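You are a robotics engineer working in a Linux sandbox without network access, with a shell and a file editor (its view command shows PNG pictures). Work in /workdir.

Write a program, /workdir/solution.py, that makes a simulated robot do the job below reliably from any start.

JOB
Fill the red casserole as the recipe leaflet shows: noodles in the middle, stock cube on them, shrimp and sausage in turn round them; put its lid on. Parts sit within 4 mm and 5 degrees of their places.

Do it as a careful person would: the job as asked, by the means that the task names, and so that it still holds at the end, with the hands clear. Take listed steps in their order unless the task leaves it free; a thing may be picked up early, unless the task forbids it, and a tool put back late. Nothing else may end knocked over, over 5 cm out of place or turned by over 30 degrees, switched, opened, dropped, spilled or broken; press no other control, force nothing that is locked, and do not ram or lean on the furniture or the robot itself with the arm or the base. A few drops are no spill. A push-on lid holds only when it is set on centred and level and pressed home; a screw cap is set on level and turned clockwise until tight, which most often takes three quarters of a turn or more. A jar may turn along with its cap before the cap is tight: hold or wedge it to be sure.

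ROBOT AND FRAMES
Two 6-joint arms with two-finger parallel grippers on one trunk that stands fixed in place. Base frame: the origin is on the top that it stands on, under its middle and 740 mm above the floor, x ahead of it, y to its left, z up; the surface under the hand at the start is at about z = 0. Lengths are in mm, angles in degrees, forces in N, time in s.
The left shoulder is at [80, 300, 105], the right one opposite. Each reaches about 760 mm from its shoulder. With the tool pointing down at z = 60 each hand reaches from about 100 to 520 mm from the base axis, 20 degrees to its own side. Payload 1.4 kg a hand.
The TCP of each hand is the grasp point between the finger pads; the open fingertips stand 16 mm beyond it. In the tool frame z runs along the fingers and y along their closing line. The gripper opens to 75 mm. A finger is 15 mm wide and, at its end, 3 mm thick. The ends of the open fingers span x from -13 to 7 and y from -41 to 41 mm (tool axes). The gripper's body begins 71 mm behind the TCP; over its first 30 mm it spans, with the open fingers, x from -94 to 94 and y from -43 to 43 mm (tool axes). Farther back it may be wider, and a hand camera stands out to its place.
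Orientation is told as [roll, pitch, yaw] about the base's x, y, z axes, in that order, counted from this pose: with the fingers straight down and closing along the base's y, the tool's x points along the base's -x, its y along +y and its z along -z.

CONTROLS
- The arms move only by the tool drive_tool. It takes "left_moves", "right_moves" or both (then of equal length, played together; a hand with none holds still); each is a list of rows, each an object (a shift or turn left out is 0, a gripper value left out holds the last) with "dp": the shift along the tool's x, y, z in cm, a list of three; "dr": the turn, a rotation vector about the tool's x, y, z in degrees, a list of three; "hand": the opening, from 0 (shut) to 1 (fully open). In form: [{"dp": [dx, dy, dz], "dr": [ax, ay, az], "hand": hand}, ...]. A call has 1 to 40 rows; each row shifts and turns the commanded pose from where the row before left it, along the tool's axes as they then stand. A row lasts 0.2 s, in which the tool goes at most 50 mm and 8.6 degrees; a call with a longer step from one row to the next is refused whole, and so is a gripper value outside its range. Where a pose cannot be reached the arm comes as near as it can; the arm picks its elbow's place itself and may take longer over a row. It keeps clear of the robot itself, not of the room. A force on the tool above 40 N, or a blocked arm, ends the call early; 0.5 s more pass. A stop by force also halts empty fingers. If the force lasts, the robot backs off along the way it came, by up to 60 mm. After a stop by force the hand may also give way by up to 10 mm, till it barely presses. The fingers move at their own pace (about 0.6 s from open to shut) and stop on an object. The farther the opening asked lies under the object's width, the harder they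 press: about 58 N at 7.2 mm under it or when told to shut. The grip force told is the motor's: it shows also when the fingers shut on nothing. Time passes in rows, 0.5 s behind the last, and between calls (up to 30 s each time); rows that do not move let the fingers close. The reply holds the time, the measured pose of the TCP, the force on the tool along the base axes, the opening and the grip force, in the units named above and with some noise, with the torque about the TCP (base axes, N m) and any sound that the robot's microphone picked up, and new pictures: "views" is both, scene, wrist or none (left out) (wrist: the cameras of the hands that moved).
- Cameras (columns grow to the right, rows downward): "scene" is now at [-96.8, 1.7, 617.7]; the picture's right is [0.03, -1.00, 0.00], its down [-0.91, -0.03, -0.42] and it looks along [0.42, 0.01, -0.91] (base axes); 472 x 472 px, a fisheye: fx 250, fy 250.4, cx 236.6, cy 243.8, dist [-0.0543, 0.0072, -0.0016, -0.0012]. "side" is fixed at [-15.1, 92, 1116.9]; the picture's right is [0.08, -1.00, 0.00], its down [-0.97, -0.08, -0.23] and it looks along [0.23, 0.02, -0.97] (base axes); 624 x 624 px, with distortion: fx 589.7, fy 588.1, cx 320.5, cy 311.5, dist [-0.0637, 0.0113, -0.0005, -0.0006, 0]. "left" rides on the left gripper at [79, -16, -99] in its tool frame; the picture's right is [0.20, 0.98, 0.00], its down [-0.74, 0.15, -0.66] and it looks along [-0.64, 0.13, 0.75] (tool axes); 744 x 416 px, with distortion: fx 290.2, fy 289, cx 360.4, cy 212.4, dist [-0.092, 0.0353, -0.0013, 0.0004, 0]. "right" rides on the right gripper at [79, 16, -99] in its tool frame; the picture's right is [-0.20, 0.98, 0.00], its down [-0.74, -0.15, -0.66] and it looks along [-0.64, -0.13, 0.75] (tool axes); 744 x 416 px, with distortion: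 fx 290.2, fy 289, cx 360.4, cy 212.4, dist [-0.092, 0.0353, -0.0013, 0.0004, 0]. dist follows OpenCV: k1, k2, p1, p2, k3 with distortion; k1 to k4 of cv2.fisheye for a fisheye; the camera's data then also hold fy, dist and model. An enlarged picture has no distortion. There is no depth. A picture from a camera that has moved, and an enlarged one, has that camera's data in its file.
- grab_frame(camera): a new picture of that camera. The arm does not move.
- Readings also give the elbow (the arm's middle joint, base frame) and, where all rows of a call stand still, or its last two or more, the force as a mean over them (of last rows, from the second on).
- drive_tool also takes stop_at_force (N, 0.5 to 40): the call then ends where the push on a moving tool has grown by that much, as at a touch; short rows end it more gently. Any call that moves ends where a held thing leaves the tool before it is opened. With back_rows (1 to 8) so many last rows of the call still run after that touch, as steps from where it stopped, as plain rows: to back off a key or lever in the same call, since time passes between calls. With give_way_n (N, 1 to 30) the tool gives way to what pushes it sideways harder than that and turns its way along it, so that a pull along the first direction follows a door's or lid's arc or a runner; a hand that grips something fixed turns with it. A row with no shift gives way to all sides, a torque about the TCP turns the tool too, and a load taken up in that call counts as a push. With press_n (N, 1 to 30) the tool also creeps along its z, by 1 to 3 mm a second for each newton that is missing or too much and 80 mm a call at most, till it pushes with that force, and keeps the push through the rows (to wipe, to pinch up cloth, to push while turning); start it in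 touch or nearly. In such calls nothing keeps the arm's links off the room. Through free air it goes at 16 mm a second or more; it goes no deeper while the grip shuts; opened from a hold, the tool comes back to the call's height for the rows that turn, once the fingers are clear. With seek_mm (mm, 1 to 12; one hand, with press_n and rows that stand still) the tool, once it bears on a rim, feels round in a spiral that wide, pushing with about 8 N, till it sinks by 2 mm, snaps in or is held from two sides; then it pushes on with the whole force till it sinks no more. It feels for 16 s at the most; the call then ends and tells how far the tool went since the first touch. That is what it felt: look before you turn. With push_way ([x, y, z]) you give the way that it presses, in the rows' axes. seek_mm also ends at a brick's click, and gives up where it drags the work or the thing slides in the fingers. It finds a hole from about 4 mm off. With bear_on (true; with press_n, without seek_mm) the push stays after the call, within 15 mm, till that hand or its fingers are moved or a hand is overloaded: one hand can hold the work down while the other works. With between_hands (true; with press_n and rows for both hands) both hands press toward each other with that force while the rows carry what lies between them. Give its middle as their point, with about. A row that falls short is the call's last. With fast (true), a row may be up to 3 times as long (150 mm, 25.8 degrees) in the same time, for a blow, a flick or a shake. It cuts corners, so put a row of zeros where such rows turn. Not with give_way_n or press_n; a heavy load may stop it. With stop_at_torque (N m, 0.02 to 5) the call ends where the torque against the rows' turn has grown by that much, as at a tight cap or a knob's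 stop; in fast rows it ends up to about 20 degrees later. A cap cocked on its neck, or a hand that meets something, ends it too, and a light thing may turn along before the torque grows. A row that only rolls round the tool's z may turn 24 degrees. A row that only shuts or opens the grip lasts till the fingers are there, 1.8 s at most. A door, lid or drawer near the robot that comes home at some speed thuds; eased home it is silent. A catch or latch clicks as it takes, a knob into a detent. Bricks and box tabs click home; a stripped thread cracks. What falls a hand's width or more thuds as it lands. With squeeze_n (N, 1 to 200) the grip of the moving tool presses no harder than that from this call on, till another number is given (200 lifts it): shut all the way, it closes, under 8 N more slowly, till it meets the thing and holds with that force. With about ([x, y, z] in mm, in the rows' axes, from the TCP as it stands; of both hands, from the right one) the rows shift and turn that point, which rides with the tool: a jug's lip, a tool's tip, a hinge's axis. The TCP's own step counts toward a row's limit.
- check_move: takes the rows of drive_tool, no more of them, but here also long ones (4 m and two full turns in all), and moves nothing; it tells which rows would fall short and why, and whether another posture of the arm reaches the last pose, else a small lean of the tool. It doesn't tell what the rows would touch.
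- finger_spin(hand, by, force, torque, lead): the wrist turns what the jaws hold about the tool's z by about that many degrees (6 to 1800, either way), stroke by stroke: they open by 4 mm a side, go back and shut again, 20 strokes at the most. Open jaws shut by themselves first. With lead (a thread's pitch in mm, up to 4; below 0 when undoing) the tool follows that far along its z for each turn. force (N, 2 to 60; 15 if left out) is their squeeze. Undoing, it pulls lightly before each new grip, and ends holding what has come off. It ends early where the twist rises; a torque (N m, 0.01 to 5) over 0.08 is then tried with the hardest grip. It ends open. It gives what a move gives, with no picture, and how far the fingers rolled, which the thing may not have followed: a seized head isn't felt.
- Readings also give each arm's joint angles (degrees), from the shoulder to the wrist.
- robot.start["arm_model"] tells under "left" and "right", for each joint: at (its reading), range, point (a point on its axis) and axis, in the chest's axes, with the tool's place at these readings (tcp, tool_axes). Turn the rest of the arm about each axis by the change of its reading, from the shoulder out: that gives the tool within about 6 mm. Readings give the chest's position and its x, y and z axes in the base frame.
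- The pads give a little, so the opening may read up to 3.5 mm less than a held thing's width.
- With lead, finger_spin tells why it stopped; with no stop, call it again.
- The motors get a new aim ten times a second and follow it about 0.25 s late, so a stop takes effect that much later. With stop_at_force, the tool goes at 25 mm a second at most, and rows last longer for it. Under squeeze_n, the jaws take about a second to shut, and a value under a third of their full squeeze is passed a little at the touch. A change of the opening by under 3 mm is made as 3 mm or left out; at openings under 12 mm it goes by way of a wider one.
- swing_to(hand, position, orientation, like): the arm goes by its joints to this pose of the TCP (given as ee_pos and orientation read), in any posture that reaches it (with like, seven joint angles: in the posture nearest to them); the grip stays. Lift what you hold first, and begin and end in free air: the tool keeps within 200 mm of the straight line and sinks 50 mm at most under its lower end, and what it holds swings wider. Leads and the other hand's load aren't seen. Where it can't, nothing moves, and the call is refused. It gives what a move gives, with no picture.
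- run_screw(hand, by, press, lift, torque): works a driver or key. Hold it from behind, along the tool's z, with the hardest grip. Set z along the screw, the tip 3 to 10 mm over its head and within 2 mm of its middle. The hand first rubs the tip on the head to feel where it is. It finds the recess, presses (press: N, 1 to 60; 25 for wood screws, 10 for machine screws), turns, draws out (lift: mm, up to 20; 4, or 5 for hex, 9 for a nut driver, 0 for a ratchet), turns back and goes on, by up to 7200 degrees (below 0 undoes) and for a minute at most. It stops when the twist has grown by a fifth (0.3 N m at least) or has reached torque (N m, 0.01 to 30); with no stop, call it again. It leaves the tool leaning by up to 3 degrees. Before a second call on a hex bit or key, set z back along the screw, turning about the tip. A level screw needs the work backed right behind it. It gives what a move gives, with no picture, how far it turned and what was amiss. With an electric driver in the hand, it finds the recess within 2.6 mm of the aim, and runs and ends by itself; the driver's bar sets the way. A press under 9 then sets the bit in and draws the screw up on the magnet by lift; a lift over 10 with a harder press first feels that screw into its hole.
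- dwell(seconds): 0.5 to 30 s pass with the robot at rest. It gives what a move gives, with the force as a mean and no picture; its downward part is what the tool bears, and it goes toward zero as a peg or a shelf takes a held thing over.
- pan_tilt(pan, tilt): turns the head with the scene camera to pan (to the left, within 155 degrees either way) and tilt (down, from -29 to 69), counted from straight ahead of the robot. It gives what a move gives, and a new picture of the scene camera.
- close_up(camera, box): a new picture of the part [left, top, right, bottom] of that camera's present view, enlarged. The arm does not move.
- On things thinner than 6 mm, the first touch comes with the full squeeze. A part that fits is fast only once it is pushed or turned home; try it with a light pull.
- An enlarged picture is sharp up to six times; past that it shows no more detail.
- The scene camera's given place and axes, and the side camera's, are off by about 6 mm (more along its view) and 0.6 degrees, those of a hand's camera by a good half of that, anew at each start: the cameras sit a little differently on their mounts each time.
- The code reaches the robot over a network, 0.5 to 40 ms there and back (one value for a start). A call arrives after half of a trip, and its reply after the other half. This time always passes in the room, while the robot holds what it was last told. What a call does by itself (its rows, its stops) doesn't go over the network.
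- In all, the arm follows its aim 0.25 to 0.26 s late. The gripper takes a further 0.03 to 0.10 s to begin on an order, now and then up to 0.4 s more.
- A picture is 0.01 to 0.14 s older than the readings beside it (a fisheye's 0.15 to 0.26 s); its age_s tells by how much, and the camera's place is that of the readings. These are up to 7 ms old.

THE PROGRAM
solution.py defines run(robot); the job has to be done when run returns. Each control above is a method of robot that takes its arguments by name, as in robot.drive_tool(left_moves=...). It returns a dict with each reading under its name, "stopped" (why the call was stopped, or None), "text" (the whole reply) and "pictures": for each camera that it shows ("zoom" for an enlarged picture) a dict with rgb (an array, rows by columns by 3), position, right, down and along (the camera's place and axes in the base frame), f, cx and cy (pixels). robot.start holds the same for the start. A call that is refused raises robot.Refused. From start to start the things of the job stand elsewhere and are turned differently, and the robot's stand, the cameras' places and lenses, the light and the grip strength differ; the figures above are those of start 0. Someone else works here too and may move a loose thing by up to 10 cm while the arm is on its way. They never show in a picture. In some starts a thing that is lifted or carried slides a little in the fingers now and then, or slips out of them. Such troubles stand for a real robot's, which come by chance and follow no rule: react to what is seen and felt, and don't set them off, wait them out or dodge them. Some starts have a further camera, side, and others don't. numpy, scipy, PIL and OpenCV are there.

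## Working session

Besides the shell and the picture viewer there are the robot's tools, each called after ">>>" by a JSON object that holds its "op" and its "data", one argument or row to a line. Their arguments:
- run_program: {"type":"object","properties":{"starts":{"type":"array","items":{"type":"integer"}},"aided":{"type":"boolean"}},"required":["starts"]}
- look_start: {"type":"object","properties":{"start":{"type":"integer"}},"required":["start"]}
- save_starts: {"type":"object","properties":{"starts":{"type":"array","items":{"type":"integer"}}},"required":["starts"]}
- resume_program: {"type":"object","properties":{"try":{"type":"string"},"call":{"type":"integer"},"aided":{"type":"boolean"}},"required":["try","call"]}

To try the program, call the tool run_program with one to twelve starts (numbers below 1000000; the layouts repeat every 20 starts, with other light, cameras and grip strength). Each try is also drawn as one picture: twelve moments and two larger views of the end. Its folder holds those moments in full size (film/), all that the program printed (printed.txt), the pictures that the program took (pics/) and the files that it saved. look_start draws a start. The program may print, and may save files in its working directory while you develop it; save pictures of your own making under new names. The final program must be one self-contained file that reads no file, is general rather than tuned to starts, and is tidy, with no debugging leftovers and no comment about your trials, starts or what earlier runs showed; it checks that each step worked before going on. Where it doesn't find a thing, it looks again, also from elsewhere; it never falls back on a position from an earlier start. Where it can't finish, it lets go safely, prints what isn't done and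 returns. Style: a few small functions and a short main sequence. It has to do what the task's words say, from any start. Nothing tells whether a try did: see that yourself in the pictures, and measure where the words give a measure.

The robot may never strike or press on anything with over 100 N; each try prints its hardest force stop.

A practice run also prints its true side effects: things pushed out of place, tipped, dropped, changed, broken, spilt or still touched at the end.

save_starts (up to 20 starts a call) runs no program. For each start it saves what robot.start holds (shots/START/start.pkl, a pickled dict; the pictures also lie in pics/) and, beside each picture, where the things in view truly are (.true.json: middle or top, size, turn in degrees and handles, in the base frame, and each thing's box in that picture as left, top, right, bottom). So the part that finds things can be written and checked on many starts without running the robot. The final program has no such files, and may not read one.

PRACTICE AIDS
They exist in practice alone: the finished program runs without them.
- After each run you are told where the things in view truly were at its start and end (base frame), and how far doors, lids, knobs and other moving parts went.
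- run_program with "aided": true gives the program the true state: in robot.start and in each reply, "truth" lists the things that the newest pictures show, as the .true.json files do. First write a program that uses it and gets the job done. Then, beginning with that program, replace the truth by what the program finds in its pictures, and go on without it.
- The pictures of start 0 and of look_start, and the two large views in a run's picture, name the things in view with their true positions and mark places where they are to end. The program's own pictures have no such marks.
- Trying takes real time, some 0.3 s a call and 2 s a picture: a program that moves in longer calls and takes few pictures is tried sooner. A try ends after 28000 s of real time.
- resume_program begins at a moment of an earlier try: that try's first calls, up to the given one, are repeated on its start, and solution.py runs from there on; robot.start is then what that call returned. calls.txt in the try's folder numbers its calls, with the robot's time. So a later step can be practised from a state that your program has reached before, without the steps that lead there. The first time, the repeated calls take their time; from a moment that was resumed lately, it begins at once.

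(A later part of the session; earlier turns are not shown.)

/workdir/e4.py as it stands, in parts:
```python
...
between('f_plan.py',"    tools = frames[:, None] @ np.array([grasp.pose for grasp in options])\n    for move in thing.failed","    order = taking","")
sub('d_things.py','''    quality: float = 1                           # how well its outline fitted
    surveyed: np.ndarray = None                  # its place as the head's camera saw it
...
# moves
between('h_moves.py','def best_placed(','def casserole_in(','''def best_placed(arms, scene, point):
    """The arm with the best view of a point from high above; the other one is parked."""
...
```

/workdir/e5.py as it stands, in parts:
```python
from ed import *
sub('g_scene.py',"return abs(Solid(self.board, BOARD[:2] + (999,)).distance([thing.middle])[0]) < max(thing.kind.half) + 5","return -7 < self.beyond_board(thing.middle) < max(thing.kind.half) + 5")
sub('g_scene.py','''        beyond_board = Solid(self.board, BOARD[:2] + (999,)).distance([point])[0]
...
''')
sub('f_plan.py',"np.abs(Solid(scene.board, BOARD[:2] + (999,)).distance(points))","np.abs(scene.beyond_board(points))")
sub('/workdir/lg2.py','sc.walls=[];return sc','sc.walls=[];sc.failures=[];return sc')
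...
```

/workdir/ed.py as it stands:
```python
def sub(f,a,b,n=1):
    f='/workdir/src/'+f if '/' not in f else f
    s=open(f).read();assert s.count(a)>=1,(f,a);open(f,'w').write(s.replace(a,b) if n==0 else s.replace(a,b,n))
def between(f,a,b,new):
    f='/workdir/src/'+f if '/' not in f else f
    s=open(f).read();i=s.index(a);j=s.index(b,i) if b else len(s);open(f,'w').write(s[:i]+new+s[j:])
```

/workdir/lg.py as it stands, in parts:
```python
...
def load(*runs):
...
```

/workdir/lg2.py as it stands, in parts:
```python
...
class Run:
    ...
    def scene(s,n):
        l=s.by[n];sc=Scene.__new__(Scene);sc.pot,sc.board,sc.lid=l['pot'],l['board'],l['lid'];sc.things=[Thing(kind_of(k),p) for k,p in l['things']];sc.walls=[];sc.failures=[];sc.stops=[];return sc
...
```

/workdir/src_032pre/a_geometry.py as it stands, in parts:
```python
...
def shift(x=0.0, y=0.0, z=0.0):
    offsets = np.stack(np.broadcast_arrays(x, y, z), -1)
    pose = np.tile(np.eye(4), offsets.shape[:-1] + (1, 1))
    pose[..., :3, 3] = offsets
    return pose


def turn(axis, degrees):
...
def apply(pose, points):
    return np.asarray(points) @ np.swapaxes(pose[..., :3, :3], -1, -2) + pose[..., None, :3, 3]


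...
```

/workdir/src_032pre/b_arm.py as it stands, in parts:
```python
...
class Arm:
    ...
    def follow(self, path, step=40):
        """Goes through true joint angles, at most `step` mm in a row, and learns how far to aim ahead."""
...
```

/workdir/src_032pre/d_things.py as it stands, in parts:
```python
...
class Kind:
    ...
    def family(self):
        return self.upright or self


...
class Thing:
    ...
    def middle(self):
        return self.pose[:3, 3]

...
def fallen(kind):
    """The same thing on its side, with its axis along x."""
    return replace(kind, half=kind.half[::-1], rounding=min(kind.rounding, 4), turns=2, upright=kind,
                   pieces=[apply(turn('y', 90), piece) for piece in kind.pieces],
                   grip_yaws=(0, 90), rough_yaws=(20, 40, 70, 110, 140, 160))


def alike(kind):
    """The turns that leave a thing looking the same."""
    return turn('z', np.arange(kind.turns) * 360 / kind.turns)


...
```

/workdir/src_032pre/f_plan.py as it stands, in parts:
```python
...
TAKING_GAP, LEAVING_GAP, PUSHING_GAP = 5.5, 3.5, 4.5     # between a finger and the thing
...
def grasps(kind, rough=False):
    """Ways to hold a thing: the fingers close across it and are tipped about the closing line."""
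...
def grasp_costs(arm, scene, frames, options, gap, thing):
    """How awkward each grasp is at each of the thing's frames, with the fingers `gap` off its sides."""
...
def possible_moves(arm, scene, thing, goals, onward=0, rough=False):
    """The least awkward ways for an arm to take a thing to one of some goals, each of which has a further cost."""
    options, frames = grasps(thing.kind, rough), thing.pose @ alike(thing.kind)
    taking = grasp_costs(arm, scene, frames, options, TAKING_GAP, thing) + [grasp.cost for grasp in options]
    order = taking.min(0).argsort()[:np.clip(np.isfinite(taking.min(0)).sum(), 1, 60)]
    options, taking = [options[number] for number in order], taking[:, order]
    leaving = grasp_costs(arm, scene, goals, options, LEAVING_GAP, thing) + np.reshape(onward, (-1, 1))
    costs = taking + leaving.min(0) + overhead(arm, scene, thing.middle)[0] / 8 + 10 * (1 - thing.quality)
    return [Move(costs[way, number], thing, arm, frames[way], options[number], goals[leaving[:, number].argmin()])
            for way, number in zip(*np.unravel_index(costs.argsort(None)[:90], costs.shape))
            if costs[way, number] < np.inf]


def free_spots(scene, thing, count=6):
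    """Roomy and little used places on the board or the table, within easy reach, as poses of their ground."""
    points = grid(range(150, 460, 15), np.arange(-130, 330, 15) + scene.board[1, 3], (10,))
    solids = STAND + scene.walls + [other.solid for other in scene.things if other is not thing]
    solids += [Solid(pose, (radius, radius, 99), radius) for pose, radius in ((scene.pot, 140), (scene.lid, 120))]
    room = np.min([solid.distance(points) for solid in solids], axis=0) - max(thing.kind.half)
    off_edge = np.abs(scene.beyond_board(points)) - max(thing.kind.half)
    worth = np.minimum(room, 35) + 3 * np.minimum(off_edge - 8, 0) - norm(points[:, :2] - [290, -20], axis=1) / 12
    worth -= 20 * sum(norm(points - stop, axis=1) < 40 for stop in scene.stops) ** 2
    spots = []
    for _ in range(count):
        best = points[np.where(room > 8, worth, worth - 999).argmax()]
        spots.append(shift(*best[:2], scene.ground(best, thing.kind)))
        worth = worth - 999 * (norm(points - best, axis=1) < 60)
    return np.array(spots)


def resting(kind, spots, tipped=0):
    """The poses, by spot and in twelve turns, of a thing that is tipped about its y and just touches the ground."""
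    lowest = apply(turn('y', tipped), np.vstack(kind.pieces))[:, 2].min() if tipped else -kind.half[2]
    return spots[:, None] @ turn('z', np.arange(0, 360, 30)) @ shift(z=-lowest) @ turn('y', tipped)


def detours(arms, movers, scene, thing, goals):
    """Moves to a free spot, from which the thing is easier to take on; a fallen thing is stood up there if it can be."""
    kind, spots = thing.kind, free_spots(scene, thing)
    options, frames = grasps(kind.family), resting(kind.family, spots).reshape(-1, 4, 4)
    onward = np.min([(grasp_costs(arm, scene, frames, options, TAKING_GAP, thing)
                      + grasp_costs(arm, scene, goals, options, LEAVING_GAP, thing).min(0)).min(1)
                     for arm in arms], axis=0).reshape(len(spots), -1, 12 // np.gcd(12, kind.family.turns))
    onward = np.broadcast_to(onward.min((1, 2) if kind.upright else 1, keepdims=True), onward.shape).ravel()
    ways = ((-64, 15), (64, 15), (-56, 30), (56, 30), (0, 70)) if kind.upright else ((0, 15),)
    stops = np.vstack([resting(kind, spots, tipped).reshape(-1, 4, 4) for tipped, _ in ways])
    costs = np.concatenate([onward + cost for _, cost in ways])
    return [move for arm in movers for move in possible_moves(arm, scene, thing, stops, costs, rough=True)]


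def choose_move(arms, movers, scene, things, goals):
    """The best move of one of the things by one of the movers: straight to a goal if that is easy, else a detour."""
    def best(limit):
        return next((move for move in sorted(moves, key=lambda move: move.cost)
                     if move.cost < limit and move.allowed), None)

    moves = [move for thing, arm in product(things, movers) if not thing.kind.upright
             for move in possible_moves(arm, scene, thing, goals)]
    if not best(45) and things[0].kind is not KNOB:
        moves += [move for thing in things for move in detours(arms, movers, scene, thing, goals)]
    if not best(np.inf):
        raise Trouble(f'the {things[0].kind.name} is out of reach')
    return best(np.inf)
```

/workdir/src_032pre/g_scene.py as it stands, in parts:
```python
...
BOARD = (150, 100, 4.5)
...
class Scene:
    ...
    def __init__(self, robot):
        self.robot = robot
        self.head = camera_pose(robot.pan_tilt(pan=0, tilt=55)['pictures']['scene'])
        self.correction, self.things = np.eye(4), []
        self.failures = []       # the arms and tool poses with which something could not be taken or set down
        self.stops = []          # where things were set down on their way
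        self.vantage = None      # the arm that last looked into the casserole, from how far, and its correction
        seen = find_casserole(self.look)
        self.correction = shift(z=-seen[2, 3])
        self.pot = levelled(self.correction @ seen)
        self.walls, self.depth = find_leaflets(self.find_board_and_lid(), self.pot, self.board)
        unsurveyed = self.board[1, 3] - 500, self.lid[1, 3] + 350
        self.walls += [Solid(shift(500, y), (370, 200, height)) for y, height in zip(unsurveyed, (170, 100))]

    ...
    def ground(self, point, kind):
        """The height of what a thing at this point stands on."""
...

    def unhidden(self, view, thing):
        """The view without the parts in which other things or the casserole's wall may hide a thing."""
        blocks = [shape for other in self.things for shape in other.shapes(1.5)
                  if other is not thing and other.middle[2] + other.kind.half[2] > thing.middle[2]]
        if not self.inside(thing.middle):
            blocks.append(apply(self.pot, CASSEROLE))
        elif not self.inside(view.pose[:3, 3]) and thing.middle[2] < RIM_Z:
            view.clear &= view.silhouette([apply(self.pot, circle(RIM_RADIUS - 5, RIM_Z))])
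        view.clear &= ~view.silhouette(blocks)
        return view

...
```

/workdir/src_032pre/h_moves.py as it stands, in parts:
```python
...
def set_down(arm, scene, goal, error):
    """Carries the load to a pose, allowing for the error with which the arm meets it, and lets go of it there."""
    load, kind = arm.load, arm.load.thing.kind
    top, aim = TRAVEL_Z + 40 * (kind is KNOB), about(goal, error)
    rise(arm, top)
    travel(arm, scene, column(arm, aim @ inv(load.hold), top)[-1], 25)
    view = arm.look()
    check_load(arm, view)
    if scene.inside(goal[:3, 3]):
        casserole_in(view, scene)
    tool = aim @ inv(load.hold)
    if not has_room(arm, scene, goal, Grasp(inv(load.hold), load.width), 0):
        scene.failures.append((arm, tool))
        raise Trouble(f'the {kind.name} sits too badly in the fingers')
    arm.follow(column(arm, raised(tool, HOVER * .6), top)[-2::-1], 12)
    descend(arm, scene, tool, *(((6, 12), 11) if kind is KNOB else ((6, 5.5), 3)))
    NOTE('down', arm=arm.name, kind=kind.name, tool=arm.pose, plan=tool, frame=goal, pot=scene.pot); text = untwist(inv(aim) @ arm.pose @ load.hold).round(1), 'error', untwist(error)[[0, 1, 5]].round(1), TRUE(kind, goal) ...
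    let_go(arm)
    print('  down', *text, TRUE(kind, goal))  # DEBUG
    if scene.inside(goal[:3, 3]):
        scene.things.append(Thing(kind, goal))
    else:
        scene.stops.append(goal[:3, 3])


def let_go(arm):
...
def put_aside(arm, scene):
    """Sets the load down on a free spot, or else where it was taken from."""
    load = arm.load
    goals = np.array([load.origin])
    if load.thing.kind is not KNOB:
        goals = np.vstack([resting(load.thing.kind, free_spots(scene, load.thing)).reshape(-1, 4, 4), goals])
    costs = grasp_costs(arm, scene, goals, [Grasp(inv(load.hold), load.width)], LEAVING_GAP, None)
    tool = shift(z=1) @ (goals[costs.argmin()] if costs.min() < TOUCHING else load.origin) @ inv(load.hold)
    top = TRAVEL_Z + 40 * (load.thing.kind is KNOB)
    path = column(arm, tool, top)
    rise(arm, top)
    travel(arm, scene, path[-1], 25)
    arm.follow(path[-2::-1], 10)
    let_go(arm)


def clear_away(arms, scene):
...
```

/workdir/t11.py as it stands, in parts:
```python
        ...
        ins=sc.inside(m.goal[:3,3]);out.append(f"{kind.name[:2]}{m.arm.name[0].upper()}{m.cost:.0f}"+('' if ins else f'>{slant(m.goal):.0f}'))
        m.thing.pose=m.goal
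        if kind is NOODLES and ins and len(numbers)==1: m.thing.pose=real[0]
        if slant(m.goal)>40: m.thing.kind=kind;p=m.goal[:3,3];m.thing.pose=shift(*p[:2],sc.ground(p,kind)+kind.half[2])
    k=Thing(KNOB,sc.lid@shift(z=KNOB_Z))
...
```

```bash
cd /workdir && python3 t11.py 20 31 37 38 39 28 2>&1 | cut -c1-250; python3 - <<'E'
from ed import *
sub('d_things.py','''    """The same thing on its side, with its axis along x."""''','''    """The same thing on its side, with its top toward x."""''')
sub('d_things.py','''grip_yaws=(0, 90), rough_yaws=(20, 40, 70, 110, 140, 160))''','''grip_yaws=(0, 90, 180, 270),
                   rough_yaws=tuple(yaw + half for yaw in (20, 40, 70, 110, 140, 160) for half in (0, 180)))''')
sub('f_plan.py','''    options, frames = grasps(thing.kind, rough), thing.pose @ alike(thing.kind)
''','''    options, frames = grasps(thing.kind, rough), scene.frames(thing)
''')
sub('f_plan.py','''norm(points - stop, axis=1) < 40''','''norm(points - stop[:3, 3], axis=1) < 40''')
between('f_plan.py','def resting(','def choose_move(','''def resting(kind, spots, tipped=0):
    """Twelve poses for each spot, in which a thing is tipped about its y and just touches the ground."""
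    lowest = apply(turn('y', tipped), np.vstack(kind.pieces))[:, 2].min() if tipped else -kind.half[2]
    return np.vstack(spots[:, None] @ turn('z', np.arange(0, 360, 30)) @ shift(z=-lowest) @ turn('y', tipped))


def effort(arms, scene, thing, kind, frames, goals):
    """The least cost of taking a thing, as a given kind, from each of some poses to one of the goals."""
    return np.min([(grasp_costs(arm, scene, frames, grasps(kind), TAKING_GAP, thing)
                    + grasp_costs(arm, scene, goals, grasps(kind), LEAVING_GAP, thing).min(0)).min(1)
                   for arm in arms], axis=0)


def detours(arms, movers, scene, thing, goals):
    """Moves to a free spot from which the thing is easier to take on; there a fallen one is stood up if it can be."""
    kind, spots = thing.kind, free_spots(scene, thing)
    stops = resting(kind, spots)
    onward = effort(arms, scene, thing, kind.family, resting(kind.family, spots), goals)
    onward = onward.reshape(len(spots), -1, 12 // np.gcd(12, kind.family.turns))
    costs = 15 + np.broadcast_to(onward.min((1, 2) if kind.upright else 1, keepdims=True), onward.shape).ravel()
    if kind.upright:
        stood = np.vstack([resting(kind, spots, tipped) for tipped in (-64, -56)])
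        costs = np.r_[costs, costs + 15, costs + 40 + effort(arms, scene, thing, kind, stops, stood)]
        stops = np.vstack([stood, stops])
    return [move for arm in movers for move in possible_moves(arm, scene, thing, stops, costs, rough=True)]


''')
sub('g_scene.py','''self.stops = []          # where things were set down on their way''','''self.stops = []          # the poses in which things were set down on their way''')
sub('g_scene.py','''    def unhidden(self, view, thing):''','''    def frames(self, thing):
        """The poses that a thing may be taken to have.

        The top of a fallen thing points as it was last set down, or else away from the board that it fell off.
        """
        frames = thing.pose @ alike(thing.kind)
        if not thing.kind.upright:
            return frames
        local = apply(inv(self.board), [thing.middle])[0, :2]
        inner = np.subtract(BOARD[:2], 15)
        ways = [stop[:3, 0] for stop in self.stops if norm(stop[:2, 3] - thing.middle[:2]) < 25]
        top = ways[-1] if ways else self.board[:3, :2] @ (local - np.clip(local, -inner, inner))
        return frames[[(frames[:, :3, 0] @ top).argmax()]] if top.any() else frames

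    def unhidden(self, view, thing):''')
sub('h_moves.py','scene.stops.append(goal[:3, 3])','scene.stops.append(goal)')
sub('h_moves.py','free_spots(scene, load.thing)).reshape(-1, 4, 4), goals])','free_spots(scene, load.thing)), goals])')
sub('h_moves.py','''    arm.follow(path[-2::-1], 10)
    let_go(arm)
''','''    arm.follow(path[-2::-1], 10)
    let_go(arm)
    scene.stops.append(tool @ load.hold)
''')
sub('/workdir/t11.py',"        m.thing.pose=m.goal\n","        m.thing.pose=m.goal\n        if not ins: sc.stops.append(m.goal)\n")
E
./b.sh; python3 t11.py 20 31 37 38 39 28 2>&1 | cut -c1-250
```

```text
20 noR7 noR47>0 noL10 shL31 shL31 shR33 shL48 saR12 saL12 saR13 saR27>64 saL14 stR27>64 stL8 lidl4 t27
31 noR6 noR42 shR33 shR49 shR51 shR92>0 shL50 saR12 saR12 saL14 saR81>0 saR28>64 saL14 stR13 lidl4 t41
37 noL6 noR13 shL32 shL34 shL45 shR78>0 shL49 saR13 saR17 saR27 saR53>64 saL14 stR16 lidl4 t22
38 noR6 noR13 shR31 shR32 shL32 shR87>0 shL50 saR13 saR14 saR27 saR25>64 saL14 stR7 lidl4 t18
39 noL5 noR14 shL31 shL31 shR32 shR77>0 shL49 saR12 saR15 saR52>64 saL13 saR69>64 saR16 stR8 lidl4 t31
28 noL5 noR11 shL31 shL32 shR35 shR51 saR12 saR12 saL17 saR18 stR10 lidl4 t15
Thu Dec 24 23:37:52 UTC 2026
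20 noR7 noR47>0 noL10 shL31 shL31 shR33 shL48 saR12 saL12 saR13 saR32>64 saL14 stR27>64 stL8 lidl4 t31
31 noR6 noR42 shR33 shR49 shR51 shR92>0 shL50 saR12 saR12 saL14 saR68>0 saL29>64 saL14 stR13 lidl4 t46
37 noL6 noR13 shL32 shL34 shL45 shR78>0 shL49 saR13 saR17 saR27 saR53>64 saL14 stR16 lidl4 t23
38 noR6 noR13 shR31 shR32 shL32 shR87>0 shL50 saR13 saR14 saR27 saR50>64 saL12 stR7 lidl4 t19
39 noL5 noR14 shL31 shL31 shR32 shR77>0 shL49 saR12 saR15 saR67>0 saL26>64 saL13 saR70>56 saL15 stR8 lidl4 t47
28 noL5 noR11 shL31 shL32 shR35 shR51 saR12 saR12 saL17 saR18 stR10 lidl4 t15
```

>>> {"op": "run_program", "data": {
  "starts": [61,80,91,97,98,119,95,96,88,89,84,87],
  "aided": true
}}

```text
start 61: the program ran to its end; ended at 1233 s after 865 calls; force stops 0; side effects: none; picture: runs/032_start61/film.png
truly, at the start (base frame, mm): red casserole middle [262.0, 102.0, 34.0], turned -92.0 degrees; boiled shrimp middle [123.0, -67.0, 16.0], turned -131.0 degrees; smoked sausage chunk middle [114.0, -202.0, 23.0], turned -20.0 degrees; boiled shrimp middle [150.0, -149.0, 16.0], turned 8.0 degrees; smoked sausage chunk middle [210.0, -220.0, 23.0], turned -42.0 degrees; boiled shrimp middle [214.0, -86.0, 16.0], turned 88.0 degrees; smoked sausage chunk middle [442.0, -235.0, 14.0], turned 156.0 degrees; boiled shrimp middle [210.0, -147.0, 16.0], turned -95.0 degrees; smoked sausage chunk middle [308.0, -213.0, 23.0], turned -177.0 degrees; half noodle block middle [293.0, -116.0, 21.0], turned -5.0 degrees; half noodle block middle [375.0, -118.0, 21.0], turned 1.0 degrees; stock cube middle [482.0, -177.0, 10.0], turned 177.0 degrees; casserole lid middle [307.0, 358.0, 29.0], turned -92.0 degrees; three-armed spreader middle [369.0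, -335.0, 14.0], turned -90.0 degrees; green pepper square middle [277.0, -304.0, 11.0], turned -90.0 degrees; steel skewer middle [383.0, -457.0, 70.0], turned -90.0 degrees
truly, at the end (base frame, mm): red casserole middle [262.0, 102.0, 34.0], turned -92.0 degrees; boiled shrimp middle [184.0, 75.0, 12.0], turned 81.0 degrees; smoked sausage chunk middle [191.0, 132.0, 19.0], turned -32.0 degrees; boiled shrimp middle [287.0, 24.0, 12.0], turned 172.0 degrees; smoked sausage chunk middle [293.0, 172.0, 19.0], turned -82.0 degrees; boiled shrimp middle [236.0, 180.0, 12.0], turned -7.0 degrees; smoked sausage chunk middle [332.0, 68.0, 19.0], turned 172.0 degrees; boiled shrimp middle [339.0, 124.0, 12.0], turned -98.0 degrees; smoked sausage chunk middle [231.0, 31.0, 19.0], turned -26.0 degrees; half noodle block middle [263.0, 78.0, 17.0], turned -93.0 degrees; half noodle block middle [262.0, 126.0, 17.0], turned -90.0 degrees; stock cube middle [262.0, 101.0, 39.0], turned -91.0 degrees; casserole lid middle [264.0, 103.0, 89.0], turned -153.0 degrees; steel skewer middle [383.0, -457.0, 70.0], turned -90.0 degrees; steel skewer middle [382.0, -502.0, 70.0], turned -90.0 degrees; pepper jar middle [231.0, 525.0, 40.0], turned -65.0 degrees
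cpu 179 again 0 ['[864 1229] The casserole is filled and its lid is on.']

start 80: the program ran to its end; ended at 1428 s after 990 calls; force stops 0; side effects: none; picture: runs/032_start80/film.png
truly, at the start (base frame, mm): red casserole middle [271.0, 150.0, 34.0], turned -90.0 degrees; boiled shrimp middle [155.0, -26.0, 16.0], turned -69.0 degrees; smoked sausage chunk middle [89.0, -162.0, 17.0], turned -84.0 degrees; boiled shrimp middle [121.0, -96.0, 16.0], turned 137.0 degrees; smoked sausage chunk middle [212.0, -174.0, 23.0], turned -115.0 degrees; boiled shrimp middle [211.0, -24.0, 16.0], turned 91.0 degrees; smoked sausage chunk middle [311.0, -167.0, 23.0], turned 121.0 degrees; boiled shrimp middle [215.0, -99.0, 16.0], turned 171.0 degrees; smoked sausage chunk middle [273.0, -97.0, 23.0], turned -4.0 degrees; half noodle block middle [571.0, -150.0, 12.0], turned 147.0 degrees; half noodle block middle [363.0, -69.0, 21.0], turned -111.0 degrees; stock cube middle [365.0, -204.0, 11.0], turned 9.0 degrees; casserole lid middle [247.0, 407.0, 29.0], turned 87.0 degrees; three-armed spreader middle [369.0, -285.0, 14.0], turned -90.0 degrees; steel skewer middle [383.0, -407.0, 70.0], turned -90.0 degrees; green pepper square middle [277.0, -316.0, 11.0], turned -81.0 degrees
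truly, at the end (base frame, mm): red casserole middle [271.0, 150.0, 34.0], turned -90.0 degrees; boiled shrimp middle [194.0, 123.0, 12.0], turned 86.0 degrees; smoked sausage chunk middle [198.0, 181.0, 19.0], turned 165.0 degrees; boiled shrimp middle [348.0, 177.0, 12.0], turned -95.0 degrees; smoked sausage chunk middle [243.0, 78.0, 19.0], turned -60.0 degrees; boiled shrimp middle [243.0, 227.0, 12.0], turned -5.0 degrees; smoked sausage chunk middle [341.0, 118.0, 19.0], turned 42.0 degrees; boiled shrimp middle [299.0, 75.0, 12.0], turned 173.0 degrees; smoked sausage chunk middle [301.0, 221.0, 19.0], turned -159.0 degrees; half noodle block middle [270.0, 175.0, 17.0], turned -90.0 degrees; half noodle block middle [271.0, 126.0, 17.0], turned -90.0 degrees; stock cube middle [271.0, 150.0, 39.0], turned -1.0 degrees; casserole lid middle [272.0, 152.0, 89.0], turned 27.0 degrees; steel skewer middle [383.0, -407.0, 70.0], turned -90.0 degrees; steel skewer middle [382.0, -452.0, 70.0], turned -90.0 degrees; steel skewer middle [382.0, -494.0, 70.0], turned -90.0 degrees
cpu 210 again 0 ['[989 1422] The casserole is filled and its lid is on.']

start 91: the program ran to its end; ended at 1443 s after 962 calls; force stops 0; side effects: none; picture: runs/032_start91/film.png
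truly, at the start (base frame, mm): red casserole middle [377.0, 105.0, 34.0], turned -91.0 degrees; boiled shrimp middle [212.0, -54.0, 11.0], turned 118.0 degrees; smoked sausage chunk middle [267.0, -195.0, 23.0], turned 178.0 degrees; boiled shrimp middle [262.0, -145.0, 16.0], turned 10.0 degrees; smoked sausage chunk middle [255.0, -265.0, 19.0], turned -86.0 degrees; boiled shrimp middle [324.0, -81.0, 16.0], turned 90.0 degrees; smoked sausage chunk middle [434.0, -214.0, 23.0], turned -161.0 degrees; boiled shrimp middle [577.0, -165.0, 7.0], turned -89.0 degrees; smoked sausage chunk middle [329.0, -151.0, 23.0], turned -179.0 degrees; half noodle block middle [404.0, -108.0, 21.0], turned -3.0 degrees; half noodle block middle [486.0, -108.0, 21.0], turned 3.0 degrees; stock cube middle [569.0, -229.0, 10.0], turned 78.0 degrees; casserole lid middle [413.0, 361.0, 29.0], turned -88.0 degrees; green pepper square middle [377.0, -304.0, 11.0], turned -90.0 degrees; small wooden board middle [376.0, -335.0, 3.0], turned -90.0 degrees; three-armed spreader middle [469.0, -335.0, 14.0], turned -90.0 degrees
truly, at the end (base frame, mm): red casserole middle [377.0, 105.0, 34.0], turned -91.0 degrees; boiled shrimp middle [403.0, 25.0, 12.0], turned 173.0 degrees; smoked sausage chunk middle [347.0, 33.0, 19.0], turned 176.0 degrees; boiled shrimp middle [354.0, 181.0, 12.0], turned -7.0 degrees; smoked sausage chunk middle [306.0, 135.0, 19.0], turned -36.0 degrees; boiled shrimp middle [300.0, 78.0, 12.0], turned 85.0 degrees; smoked sausage chunk middle [449.0, 74.0, 19.0], turned 129.0 degrees; boiled shrimp middle [455.0, 129.0, 12.0], turned -96.0 degrees; smoked sausage chunk middle [410.0, 175.0, 19.0], turned -70.0 degrees; half noodle block middle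 [377.0, 81.0, 17.0], turned -94.0 degrees; half noodle block middle [379.0, 128.0, 17.0], turned -92.0 degrees; stock cube middle [378.0, 104.0, 39.0], turned 179.0 degrees; casserole lid middle [375.0, 105.0, 89.0], turned -133.0 degrees; sausage round middle [253.0, -366.0, 17.0], turned -90.0 degrees; cayenne jar middle [251.0, 525.0, 40.0], turned -90.0 degrees; sausage round middle [253.0, -304.0, 17.0], turned -99.0 degrees
cpu 234 again 1 ['[961 1438] The casserole is filled and its lid is on.']

start 97: the program ran to its end; ended at 1703 s after 1161 calls; force stops 0; side effects: none; picture: runs/032_start97/film.png
truly, at the start (base frame, mm): red casserole middle [354.0, 153.0, 34.0], turned -90.0 degrees; boiled shrimp middle [231.0, -14.0, 16.0], turned -136.0 degrees; smoked sausage chunk middle [248.0, -214.0, 19.0], turned 24.0 degrees; boiled shrimp middle [262.0, -95.0, 16.0], turned 10.0 degrees; smoked sausage chunk middle [574.0, -131.0, 14.0], turned -87.0 degrees; boiled shrimp middle [324.0, -31.0, 16.0], turned 90.0 degrees; smoked sausage chunk middle [454.0, -178.0, 23.0], turned -43.0 degrees; boiled shrimp middle [326.0, -106.0, 16.0], turned 170.0 degrees; smoked sausage chunk middle [650.0, -168.0, 14.0], turned 77.0 degrees; half noodle block middle [404.0, -58.0, 21.0], turned -3.0 degrees; half noodle block middle [486.0, -58.0, 21.0], turned 3.0 degrees; stock cube middle [591.0, -184.0, 10.0], turned 31.0 degrees; casserole lid middle [351.0, 407.0, 29.0], turned -85.0 degrees; green pepper square middle [377.0, -316.0, 11.0], turned -81.0 degrees; green pepper square middle [377.0, -254.0, 11.0], turned -90.0 degrees; small wooden board middle [376.0, -285.0, 3.0], turned -90.0 degrees
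truly, at the end (base frame, mm): red casserole middle [354.0, 153.0, 34.0], turned -90.0 degrees; boiled shrimp middle [380.0, 76.0, 12.0], turned 175.0 degrees; smoked sausage chunk middle [324.0, 82.0, 19.0], turned 57.0 degrees; boiled shrimp middle [329.0, 232.0, 12.0], turned -5.0 degrees; smoked sausage chunk middle [424.0, 125.0, 19.0], turned -89.0 degrees; boiled shrimp middle [278.0, 125.0, 12.0], turned 83.0 degrees; smoked sausage chunk middle [386.0, 224.0, 19.0], turned -16.0 degrees; boiled shrimp middle [430.0, 181.0, 12.0], turned -97.0 degrees; smoked sausage chunk middle [285.0, 182.0, 19.0], turned -105.0 degrees; half noodle block middle [353.0, 174.0, 17.0], turned 92.0 degrees; half noodle block middle [354.0, 128.0, 17.0], turned -89.0 degrees; stock cube middle [355.0, 154.0, 39.0], turned 89.0 degrees; casserole lid middle [352.0, 153.0, 89.0], turned -130.0 degrees; sausage round middle [253.0, -316.0, 17.0], turned -90.0 degrees; skewer stand middle [331.0, -450.0, 78.0], turned -90.0 degrees; cayenne jar middle [251.0, 575.0, 40.0], turned -90.0 degrees
cpu 244 again 2 ['[1160 1698] The casserole is filled and its lid is on.']

start 98: the program ran to its end; ended at 1615 s after 1099 calls; force stops 0; side effects: none; picture: runs/032_start98/film.png
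truly, at the start (base frame, mm): red casserole middle [365.0, 44.0, 34.0], turned -88.0 degrees; boiled shrimp middle [243.0, -128.0, 16.0], turned -84.0 degrees; smoked sausage chunk middle [201.0, -281.0, 17.0], turned -4.0 degrees; boiled shrimp middle [220.0, -195.0, 13.0], turned 94.0 degrees; smoked sausage chunk middle [675.0, -167.0, 14.0], turned -154.0 degrees; boiled shrimp middle [324.0, -131.0, 16.0], turned 90.0 degrees; smoked sausage chunk middle [378.0, -291.0, 23.0], turned 39.0 degrees; boiled shrimp middle [293.0, -203.0, 16.0], turned 69.0 degrees; smoked sausage chunk middle [293.0, -290.0, 23.0], turned -76.0 degrees; half noodle block middle [404.0, -158.0, 21.0], turned -3.0 degrees; half noodle block middle [486.0, -158.0, 21.0], turned 3.0 degrees; stock cube middle [424.0, -239.0, 19.0], turned 68.0 degrees; casserole lid middle [387.0, 303.0, 29.0], turned -84.0 degrees; green pepper square middle [377.0, -354.0, 11.0], turned -90.0 degrees; sausage round middle [315.0, -354.0, 17.0], turned -81.0 degrees; small wooden board middle [376.0, -385.0, 3.0], turned -90.0 degrees
truly, at the end (base frame, mm): red casserole middle [365.0, 44.0, 34.0], turned -88.0 degrees; boiled shrimp middle [334.0, 118.0, 12.0], turned -3.0 degrees; smoked sausage chunk middle [338.0, -28.0, 19.0], turned -73.0 degrees; boiled shrimp middle [439.0, 72.0, 12.0], turned -92.0 degrees; smoked sausage chunk middle [391.0, 117.0, 19.0], turned -65.0 degrees; boiled shrimp middle [288.0, 14.0, 12.0], turned 89.0 degrees; smoked sausage chunk middle [438.0, 16.0, 19.0], turned 18.0 degrees; boiled shrimp middle [394.0, -33.0, 12.0], turned 178.0 degrees; smoked sausage chunk middle [291.0, 69.0, 19.0], turned -73.0 degrees; half noodle block middle [365.0, 20.0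, 17.0], turned -88.0 degrees; half noodle block middle [364.0, 68.0, 17.0], turned -87.0 degrees; stock cube middle [365.0, 44.0, 39.0], turned -177.0 degrees; casserole lid middle [364.0, 44.0, 89.0], turned -127.0 degrees; cayenne jar middle [251.0, 475.0, 40.0], turned -90.0 degrees; sausage round middle [253.0, -416.0, 17.0], turned -90.0 degrees; sausage round middle [253.0, -354.0, 17.0], turned -99.0 degrees
cpu 237 again 2 ['[1098 1611] The casserole is filled and its lid is on.']

start 119: the program ran to its end; ended at 2378 s after 1278 calls; force stops 0; side effects: none; picture: runs/032_start119/film.png
truly, at the start (base frame, mm): red casserole middle [271.0, 150.0, 34.0], turned -90.0 degrees; boiled shrimp middle [343.0, -153.0, 16.0], turned -83.0 degrees; smoked sausage chunk middle [141.0, -213.0, 17.0], turned 174.0 degrees; boiled shrimp middle [141.0, -91.0, 16.0], turned 10.0 degrees; smoked sausage chunk middle [213.0, -214.0, 19.0], turned -11.0 degrees; boiled shrimp middle [203.0, -28.0, 16.0], turned 90.0 degrees; smoked sausage chunk middle [477.0, -124.0, 14.0], turned 105.0 degrees; boiled shrimp middle [206.0, -103.0, 16.0], turned 170.0 degrees; smoked sausage chunk middle [388.0, -63.0, 23.0], turned -62.0 degrees; half noodle block middle [284.0, -55.0, 21.0], turned -3.0 degrees; half noodle block middle [563.0, -144.0, 12.0], turned -82.0 degrees; stock cube middle [397.0, -180.0, 19.0], turned 54.0 degrees; casserole lid middle [316.0, 398.0, 29.0], turned -90.0 degrees; three-armed spreader middle [369.0, -285.0, 14.0], turned -90.0 degrees; steel skewer middle [383.0, -407.0, 70.0], turned -90.0 degrees; green pepper square middle [277.0, -316.0, 11.0], turned -81.0 degrees
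truly, at the end (base frame, mm): red casserole middle [271.0, 150.0, 34.0], turned -90.0 degrees; boiled shrimp middle [343.0, -153.0, 16.0], turned -83.0 degrees; smoked sausage chunk middle [141.0, -213.0, 17.0], turned 174.0 degrees; boiled shrimp middle [141.0, -91.0, 16.0], turned 10.0 degrees; smoked sausage chunk middle [213.0, -214.0, 19.0], turned -11.0 degrees; boiled shrimp middle [203.0, -28.0, 16.0], turned 90.0 degrees; smoked sausage chunk middle [477.0, -124.0, 14.0], turned 105.0 degrees; boiled shrimp middle [206.0, -103.0, 16.0], turned 170.0 degrees; smoked sausage chunk middle [388.0, -63.0, 23.0], turned -62.0 degrees; half noodle block middle [275.0, 119.0, 17.0], turned 91.0 degrees; half noodle block middle [274.0, 176.0, 17.0], turned 89.0 degrees; stock cube middle [397.0, -180.0, 19.0], turned 54.0 degrees; casserole lid middle [316.0, 398.0, 29.0], turned -90.0 degrees; steel skewer middle [383.0, -407.0, 70.0], turned -90.0 degrees; steel skewer middle [382.0, -452.0, 70.0], turned -90.0 degrees; steel skewer middle [382.0, -494.0, 70.0], turned -90.0 degrees
cpu 442 again 25 ['[1278 2378] Not done, since these are not in their places: noodle block, noodle block, shrimp, shrimp, shrimp, shrimp, sausage, sausage, sausage, sausage, stock cube']

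start 95: the program ran to its end; ended at 1109 s after 747 calls; force stops 0; side effects: none; picture: runs/032_start95/film.png
truly, at the start (base frame, mm): red casserole middle [321.0, 100.0, 34.0], turned -90.0 degrees; boiled shrimp middle [176.0, -56.0, 16.0], turned 13.0 degrees; smoked sausage chunk middle [198.0, -222.0, 23.0], turned -87.0 degrees; boiled shrimp middle [270.0, -235.0, 16.0], turned 15.0 degrees; smoked sausage chunk middle [569.0, -176.0, 14.0], turned 178.0 degrees; boiled shrimp middle [255.0, -84.0, 16.0], turned 93.0 degrees; smoked sausage chunk middle [547.0, -227.0, 14.0], turned -174.0 degrees; boiled shrimp middle [262.0, -159.0, 16.0], turned 173.0 degrees; smoked sausage chunk middle [395.0, -210.0, 23.0], turned 63.0 degrees; half noodle block middle [332.0, -117.0, 21.0], turned -180.0 degrees; half noodle block middle [419.0, -101.0, 21.0], turned 6.0 degrees; stock cube middle [337.0, -204.0, 19.0], turned -78.0 degrees; casserole lid middle [327.0, 359.0, 29.0], turned -94.0 degrees; three-armed spreader middle [419.0, -335.0, 14.0], turned -90.0 degrees; green pepper square middle [327.0, -304.0, 11.0], turned -90.0 degrees; small wooden board middle [326.0, -335.0, 3.0], turned -90.0 degrees
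truly, at the end (base frame, mm): red casserole middle [321.0, 100.0, 34.0], turned -90.0 degrees; boiled shrimp middle [399.0, 127.0, 12.0], turned -96.0 degrees; smoked sausage chunk middle [351.0, 170.0, 19.0], turned -115.0 degrees; boiled shrimp middle [348.0, 23.0, 12.0], turned 174.0 degrees; smoked sausage chunk middle [290.0, 30.0, 19.0], turned -67.0 degrees; boiled shrimp middle [294.0, 177.0, 12.0], turned -5.0 degrees; smoked sausage chunk middle [253.0, 129.0, 19.0], turned 14.0 degrees; boiled shrimp middle [245.0, 73.0, 12.0], turned 86.0 degrees; smoked sausage chunk middle [393.0, 72.0, 19.0], turned -20.0 degrees; half noodle block middle [321.0, 123.0, 17.0], turned -90.0 degrees; half noodle block middle [321.0, 76.0, 17.0], turned -89.0 degrees; stock cube middle [322.0, 99.0, 39.0], turned 1.0 degrees; casserole lid middle [320.0, 101.0, 89.0], turned -154.0 degrees; pepper jar middle [281.0, 525.0, 40.0], turned -65.0 degrees; sausage round middle [203.0, -366.0, 17.0], turned -90.0 degrees; cayenne jar middle [201.0, 525.0, 40.0], turned -90.0 degrees
cpu 155 again 0 ['[746 1104] The casserole is filled and its lid is on.']

start 96: the program ran to its end; ended at 3636 s after 2075 calls; force stops 0; side effects: none; picture: runs/032_start96/film.png
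truly, at the start (base frame, mm): red casserole middle [330.0, 146.0, 34.0], turned -90.0 degrees; boiled shrimp middle [220.0, -12.0, 14.0], turned 163.0 degrees; smoked sausage chunk middle [212.0, -179.0, 18.0], turned 70.0 degrees; boiled shrimp middle [262.0, -95.0, 16.0], turned 10.0 degrees; smoked sausage chunk middle [324.0, -165.0, 23.0], turned -40.0 degrees; boiled shrimp middle [324.0, -31.0, 16.0], turned 90.0 degrees; smoked sausage chunk middle [397.0, -192.0, 23.0], turned 124.0 degrees; boiled shrimp middle [326.0, -106.0, 16.0], turned 170.0 degrees; smoked sausage chunk middle [528.0, -204.0, 18.0], turned 42.0 degrees; half noodle block middle [404.0, -58.0, 21.0], turned -3.0 degrees; half noodle block middle [502.0, -66.0, 21.0], turned -172.0 degrees; stock cube middle [575.0, -124.0, 10.0], turned -138.0 degrees; casserole lid middle [402.0, 411.0, 29.0], turned -88.0 degrees; green pepper square middle [377.0, -316.0, 11.0], turned -81.0 degrees; green pepper square middle [377.0, -254.0, 11.0], turned -90.0 degrees; small wooden board middle [376.0, -285.0, 3.0], turned -90.0 degrees
truly, at the end (base frame, mm): red casserole middle [330.0, 146.0, 34.0], turned -90.0 degrees; boiled shrimp middle [406.0, 175.0, 12.0], turned -95.0 degrees; smoked sausage chunk middle [212.0, -179.0, 18.0], turned 69.0 degrees; boiled shrimp middle [254.0, 118.0, 12.0], turned 84.0 degrees; smoked sausage chunk middle [324.0, -168.0, 23.0], turned -47.0 degrees; boiled shrimp middle [302.0, 222.0, 12.0], turned -5.0 degrees; smoked sausage chunk middle [397.0, -192.0, 23.0], turned 124.0 degrees; boiled shrimp middle [159.0, -55.0, 6.0], turned -13.0 degrees; smoked sausage chunk middle [528.0, -204.0, 18.0], turned 41.0 degrees; half noodle block middle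 [331.0, 172.0, 17.0], turned 89.0 degrees; half noodle block middle [329.0, 125.0, 17.0], turned -92.0 degrees; stock cube middle [575.0, -124.0, 10.0], turned -138.0 degrees; casserole lid middle [402.0, 411.0, 29.0], turned -88.0 degrees; cayenne jar middle [251.0, 575.0, 40.0], turned -90.0 degrees; sausage round middle [253.0, -316.0, 17.0], turned -90.0 degrees; pepper jar middle [331.0, 575.0, 40.0], turned -65.0 degrees
cpu 533 again 25 ['[2075 3636] Not done, since these are not in their places: shrimp, sausage, sausage, sausage, sausage, stock cube']

start 88: the program ran to its end; ended at 1046 s after 694 calls; force stops 0; side effects: none; picture: runs/032_start88/film.png
truly, at the start (base frame, mm): red casserole middle [271.0, 150.0, 34.0], turned -90.0 degrees; boiled shrimp middle [167.0, -33.0, 16.0], turned -70.0 degrees; smoked sausage chunk middle [110.0, -167.0, 18.0], turned -107.0 degrees; boiled shrimp middle [162.0, -95.0, 16.0], turned 10.0 degrees; smoked sausage chunk middle [233.0, -132.0, 23.0], turned 77.0 degrees; boiled shrimp middle [224.0, -31.0, 16.0], turned 90.0 degrees; smoked sausage chunk middle [524.0, -158.0, 14.0], turned -28.0 degrees; boiled shrimp middle [465.0, -126.0, 7.0], turned -107.0 degrees; smoked sausage chunk middle [379.0, -179.0, 23.0], turned -151.0 degrees; half noodle block middle [304.0, -58.0, 21.0], turned -3.0 degrees; half noodle block middle [390.0, -29.0, 21.0], turned 20.0 degrees; stock cube middle [217.0, -192.0, 19.0], turned -88.0 degrees; casserole lid middle [285.0, 406.0, 29.0], turned -88.0 degrees; three-armed spreader middle [369.0, -285.0, 14.0], turned -90.0 degrees; steel skewer middle [383.0, -407.0, 70.0], turned -90.0 degrees; green pepper square middle [277.0,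 -316.0, 11.0], turned -81.0 degrees
truly, at the end (base frame, mm): red casserole middle [271.0, 150.0, 34.0], turned -90.0 degrees; boiled shrimp middle [244.0, 227.0, 12.0], turned -4.0 degrees; smoked sausage chunk middle [241.0, 77.0, 19.0], turned -67.0 degrees; boiled shrimp middle [347.0, 178.0, 12.0], turned -94.0 degrees; smoked sausage chunk middle [299.0, 221.0, 19.0], turned 46.0 degrees; boiled shrimp middle [193.0, 123.0, 12.0], turned 85.0 degrees; smoked sausage chunk middle [342.0, 122.0, 19.0], turned -26.0 degrees; boiled shrimp middle [299.0, 74.0, 12.0], turned 172.0 degrees; smoked sausage chunk middle [197.0, 179.0, 19.0], turned -165.0 degrees; half noodle block middle [270.0, 125.0, 17.0], turned 86.0 degrees; half noodle block middle [273.0, 173.0, 17.0], turned 89.0 degrees; stock cube middle [273.0, 151.0, 39.0], turned 0.0 degrees; casserole lid middle [270.0, 152.0, 89.0], turned -150.0 degrees; steel skewer middle [383.0, -407.0, 70.0], turned -90.0 degrees; steel skewer middle [382.0, -452.0, 70.0], turned -90.0 degrees; steel skewer middle [382.0, -494.0, 70.0], turned -90.0 degrees
cpu 170 again 1 ['[693 1041] The casserole is filled and its lid is on.']

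start 89: the program ran to its end; ended at 1283 s after 868 calls; force stops 0; side effects: none; picture: runs/032_start89/film.png
truly, at the start (base frame, mm): red casserole middle [352.0, 247.0, 34.0], turned -90.0 degrees; boiled shrimp middle [229.0, 60.0, 16.0], turned 167.0 degrees; smoked sausage chunk middle [220.0, -91.0, 23.0], turned -93.0 degrees; boiled shrimp middle [250.0, -1.0, 16.0], turned 10.0 degrees; smoked sausage chunk middle [312.0, -71.0, 23.0], turned -40.0 degrees; boiled shrimp middle [311.0, 63.0, 16.0], turned 90.0 degrees; smoked sausage chunk middle [410.0, -83.0, 23.0], turned 11.0 degrees; boiled shrimp middle [314.0, -12.0, 16.0], turned 170.0 degrees; smoked sausage chunk middle [477.0, -65.0, 23.0], turned -16.0 degrees; half noodle block middle [392.0, 37.0, 21.0], turned -3.0 degrees; half noodle block middle [474.0, 37.0, 21.0], turned 3.0 degrees; stock cube middle [650.0, 8.0, 10.0], turned 155.0 degrees; casserole lid middle [352.0, 508.0, 29.0], turned -91.0 degrees; steel skewer middle [483.0, -307.0, 70.0], turned -90.0 degrees; steel skewer middle [482.0, -352.0, 70.0], turned -90.0 degrees; green pepper square middle [377.0, -216.0, 11.0], turned -81.0 degrees
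truly, at the end (base frame, mm): red casserole middle [353.0, 247.0, 34.0], turned -90.0 degrees; boiled shrimp middle [430.0, 274.0, 12.0], turned -96.0 degrees; smoked sausage chunk middle [324.0, 175.0, 19.0], turned -56.0 degrees; boiled shrimp middle [277.0, 220.0, 12.0], turned 86.0 degrees; smoked sausage chunk middle [425.0, 217.0, 19.0], turned -31.0 degrees; boiled shrimp middle [328.0, 323.0, 12.0], turned -5.0 degrees; smoked sausage chunk middle [281.0, 275.0, 19.0], turned -40.0 degrees; boiled shrimp middle [381.0, 170.0, 12.0], turned 174.0 degrees; smoked sausage chunk middle [383.0, 319.0, 19.0], turned 87.0 degrees; half noodle block middle [354.0, 224.0, 17.0], turned 90.0 degrees; half noodle block middle [354.0, 271.0, 17.0], turned 90.0 degrees; stock cube middle [353.0, 247.0, 39.0], turned -180.0 degrees; casserole lid middle [352.0, 247.0, 89.0], turned -145.0 degrees; curled shrimp middle [256.0, -485.0, 13.0], turned -99.0 degrees; skewer stand middle [331.0, -350.0, 78.0], turned -90.0 degrees; curled shrimp middle [312.0, -485.0, 13.0], turned 119.0 degrees
cpu 242 again 1 ['[867 1278] The casserole is filled and its lid is on.']

start 84: the program ran to its end; ended at 1276 s after 853 calls; force stops 0; side effects: none; picture: runs/032_start84/film.png
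truly, at the start (base frame, mm): red casserole middle [371.0, 50.0, 34.0], turned -90.0 degrees; boiled shrimp middle [214.0, -110.0, 12.0], turned 120.0 degrees; smoked sausage chunk middle [269.0, -274.0, 23.0], turned 86.0 degrees; boiled shrimp middle [213.0, -189.0, 12.0], turned -2.0 degrees; smoked sausage chunk middle [355.0, -265.0, 23.0], turned -160.0 degrees; boiled shrimp middle [324.0, -131.0, 16.0], turned 90.0 degrees; smoked sausage chunk middle [310.0, -194.0, 23.0], turned -1.0 degrees; boiled shrimp middle [597.0, -211.0, 7.0], turned -117.0 degrees; smoked sausage chunk middle [667.0, -259.0, 14.0], turned -6.0 degrees; half noodle block middle [396.0, -173.0, 21.0], turned 7.0 degrees; half noodle block middle [486.0, -158.0, 21.0], turned 3.0 degrees; stock cube middle [613.0, -272.0, 10.0], turned 11.0 degrees; casserole lid middle [407.0, 297.0, 29.0], turned -87.0 degrees; green pepper square middle [377.0, -354.0, 11.0], turned -90.0 degrees; sausage round middle [315.0, -354.0, 17.0], turned -81.0 degrees; small wooden board middle [376.0, -385.0, 3.0], turned -90.0 degrees
truly, at the end (base frame, mm): red casserole middle [371.0, 50.0, 34.0], turned -90.0 degrees; boiled shrimp middle [400.0, -27.0, 12.0], turned 174.0 degrees; smoked sausage chunk middle [299.0, 78.0, 19.0], turned 85.0 degrees; boiled shrimp middle [343.0, 127.0, 12.0], turned -6.0 degrees; smoked sausage chunk middle [442.0, 22.0, 19.0], turned -110.0 degrees; boiled shrimp middle [295.0, 23.0, 12.0], turned 86.0 degrees; smoked sausage chunk middle [400.0, 120.0, 19.0], turned 114.0 degrees; boiled shrimp middle [448.0, 77.0, 12.0], turned -95.0 degrees; smoked sausage chunk middle [343.0, -20.0, 19.0], turned -99.0 degrees; half noodle block middle [371.0, 25.0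, 17.0], turned -89.0 degrees; half noodle block middle [374.0, 73.0, 17.0], turned -88.0 degrees; stock cube middle [371.0, 50.0, 39.0], turned 91.0 degrees; casserole lid middle [373.0, 48.0, 89.0], turned -129.0 degrees; cayenne jar middle [251.0, 475.0, 40.0], turned -90.0 degrees; sausage round middle [253.0, -416.0, 17.0], turned -90.0 degrees; sausage round middle [253.0, -354.0, 17.0], turned -99.0 degrees
cpu 186 again 0 ['[852 1271] The casserole is filled and its lid is on.']

start 87: the program ran to its end; ended at 1407 s after 935 calls; force stops 0; side effects: none; picture: runs/032_start87/film.png
truly, at the start (base frame, mm): red casserole middle [375.0, 137.0, 34.0], turned -91.0 degrees; boiled shrimp middle [267.0, -33.0, 16.0], turned -70.0 degrees; smoked sausage chunk middle [269.0, -149.0, 23.0], turned 92.0 degrees; boiled shrimp middle [405.0, -198.0, 14.0], turned -104.0 degrees; smoked sausage chunk middle [209.0, -192.0, 17.0], turned -158.0 degrees; boiled shrimp middle [324.0, -31.0, 16.0], turned 90.0 degrees; smoked sausage chunk middle [460.0, -139.0, 23.0], turned 100.0 degrees; boiled shrimp middle [340.0, -95.0, 16.0], turned -117.0 degrees; smoked sausage chunk middle [580.0, -155.0, 14.0], turned -38.0 degrees; half noodle block middle [404.0, -58.0, 21.0], turned -3.0 degrees; half noodle block middle [486.0, -58.0, 21.0], turned 3.0 degrees; stock cube middle [451.0, -191.0, 19.0], turned 45.0 degrees; casserole lid middle [378.0, 401.0, 29.0], turned -94.0 degrees; green pepper square middle [377.0, -316.0, 11.0], turned -81.0 degrees; green pepper square middle [377.0, -254.0, 11.0], turned -90.0 degrees; small wooden board middle [376.0, -285.0, 3.0], turned -90.0 degrees
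truly, at the end (base frame, mm): red casserole middle [375.0, 137.0, 34.0], turned -91.0 degrees; boiled shrimp middle [348.0, 213.0, 12.0], turned -7.0 degrees; smoked sausage chunk middle [342.0, 66.0, 19.0], turned 14.0 degrees; boiled shrimp middle [450.0, 162.0, 12.0], turned -97.0 degrees; smoked sausage chunk middle [445.0, 106.0, 19.0], turned -12.0 degrees; boiled shrimp middle [296.0, 111.0, 12.0], turned 85.0 degrees; smoked sausage chunk middle [402.0, 208.0, 19.0], turned -139.0 degrees; boiled shrimp middle [400.0, 60.0, 12.0], turned 175.0 degrees; smoked sausage chunk middle [304.0, 164.0, 19.0], turned 89.0 degrees; half noodle block middle [376.0, 159.0, 17.0], turned 91.0 degrees; half noodle block middle [377.0, 112.0, 17.0], turned -90.0 degrees; stock cube middle [374.0, 137.0, 39.0], turned 90.0 degrees; casserole lid middle [373.0, 137.0, 89.0], turned -140.0 degrees; sausage round middle [253.0, -316.0, 17.0], turned -90.0 degrees; skewer stand middle [331.0, -450.0, 78.0], turned -90.0 degrees; cayenne jar middle [251.0, 575.0, 40.0], turned -90.0 degrees
cpu 242 again 1 ['[934 1402] The casserole is filled and its lid is on.']
```

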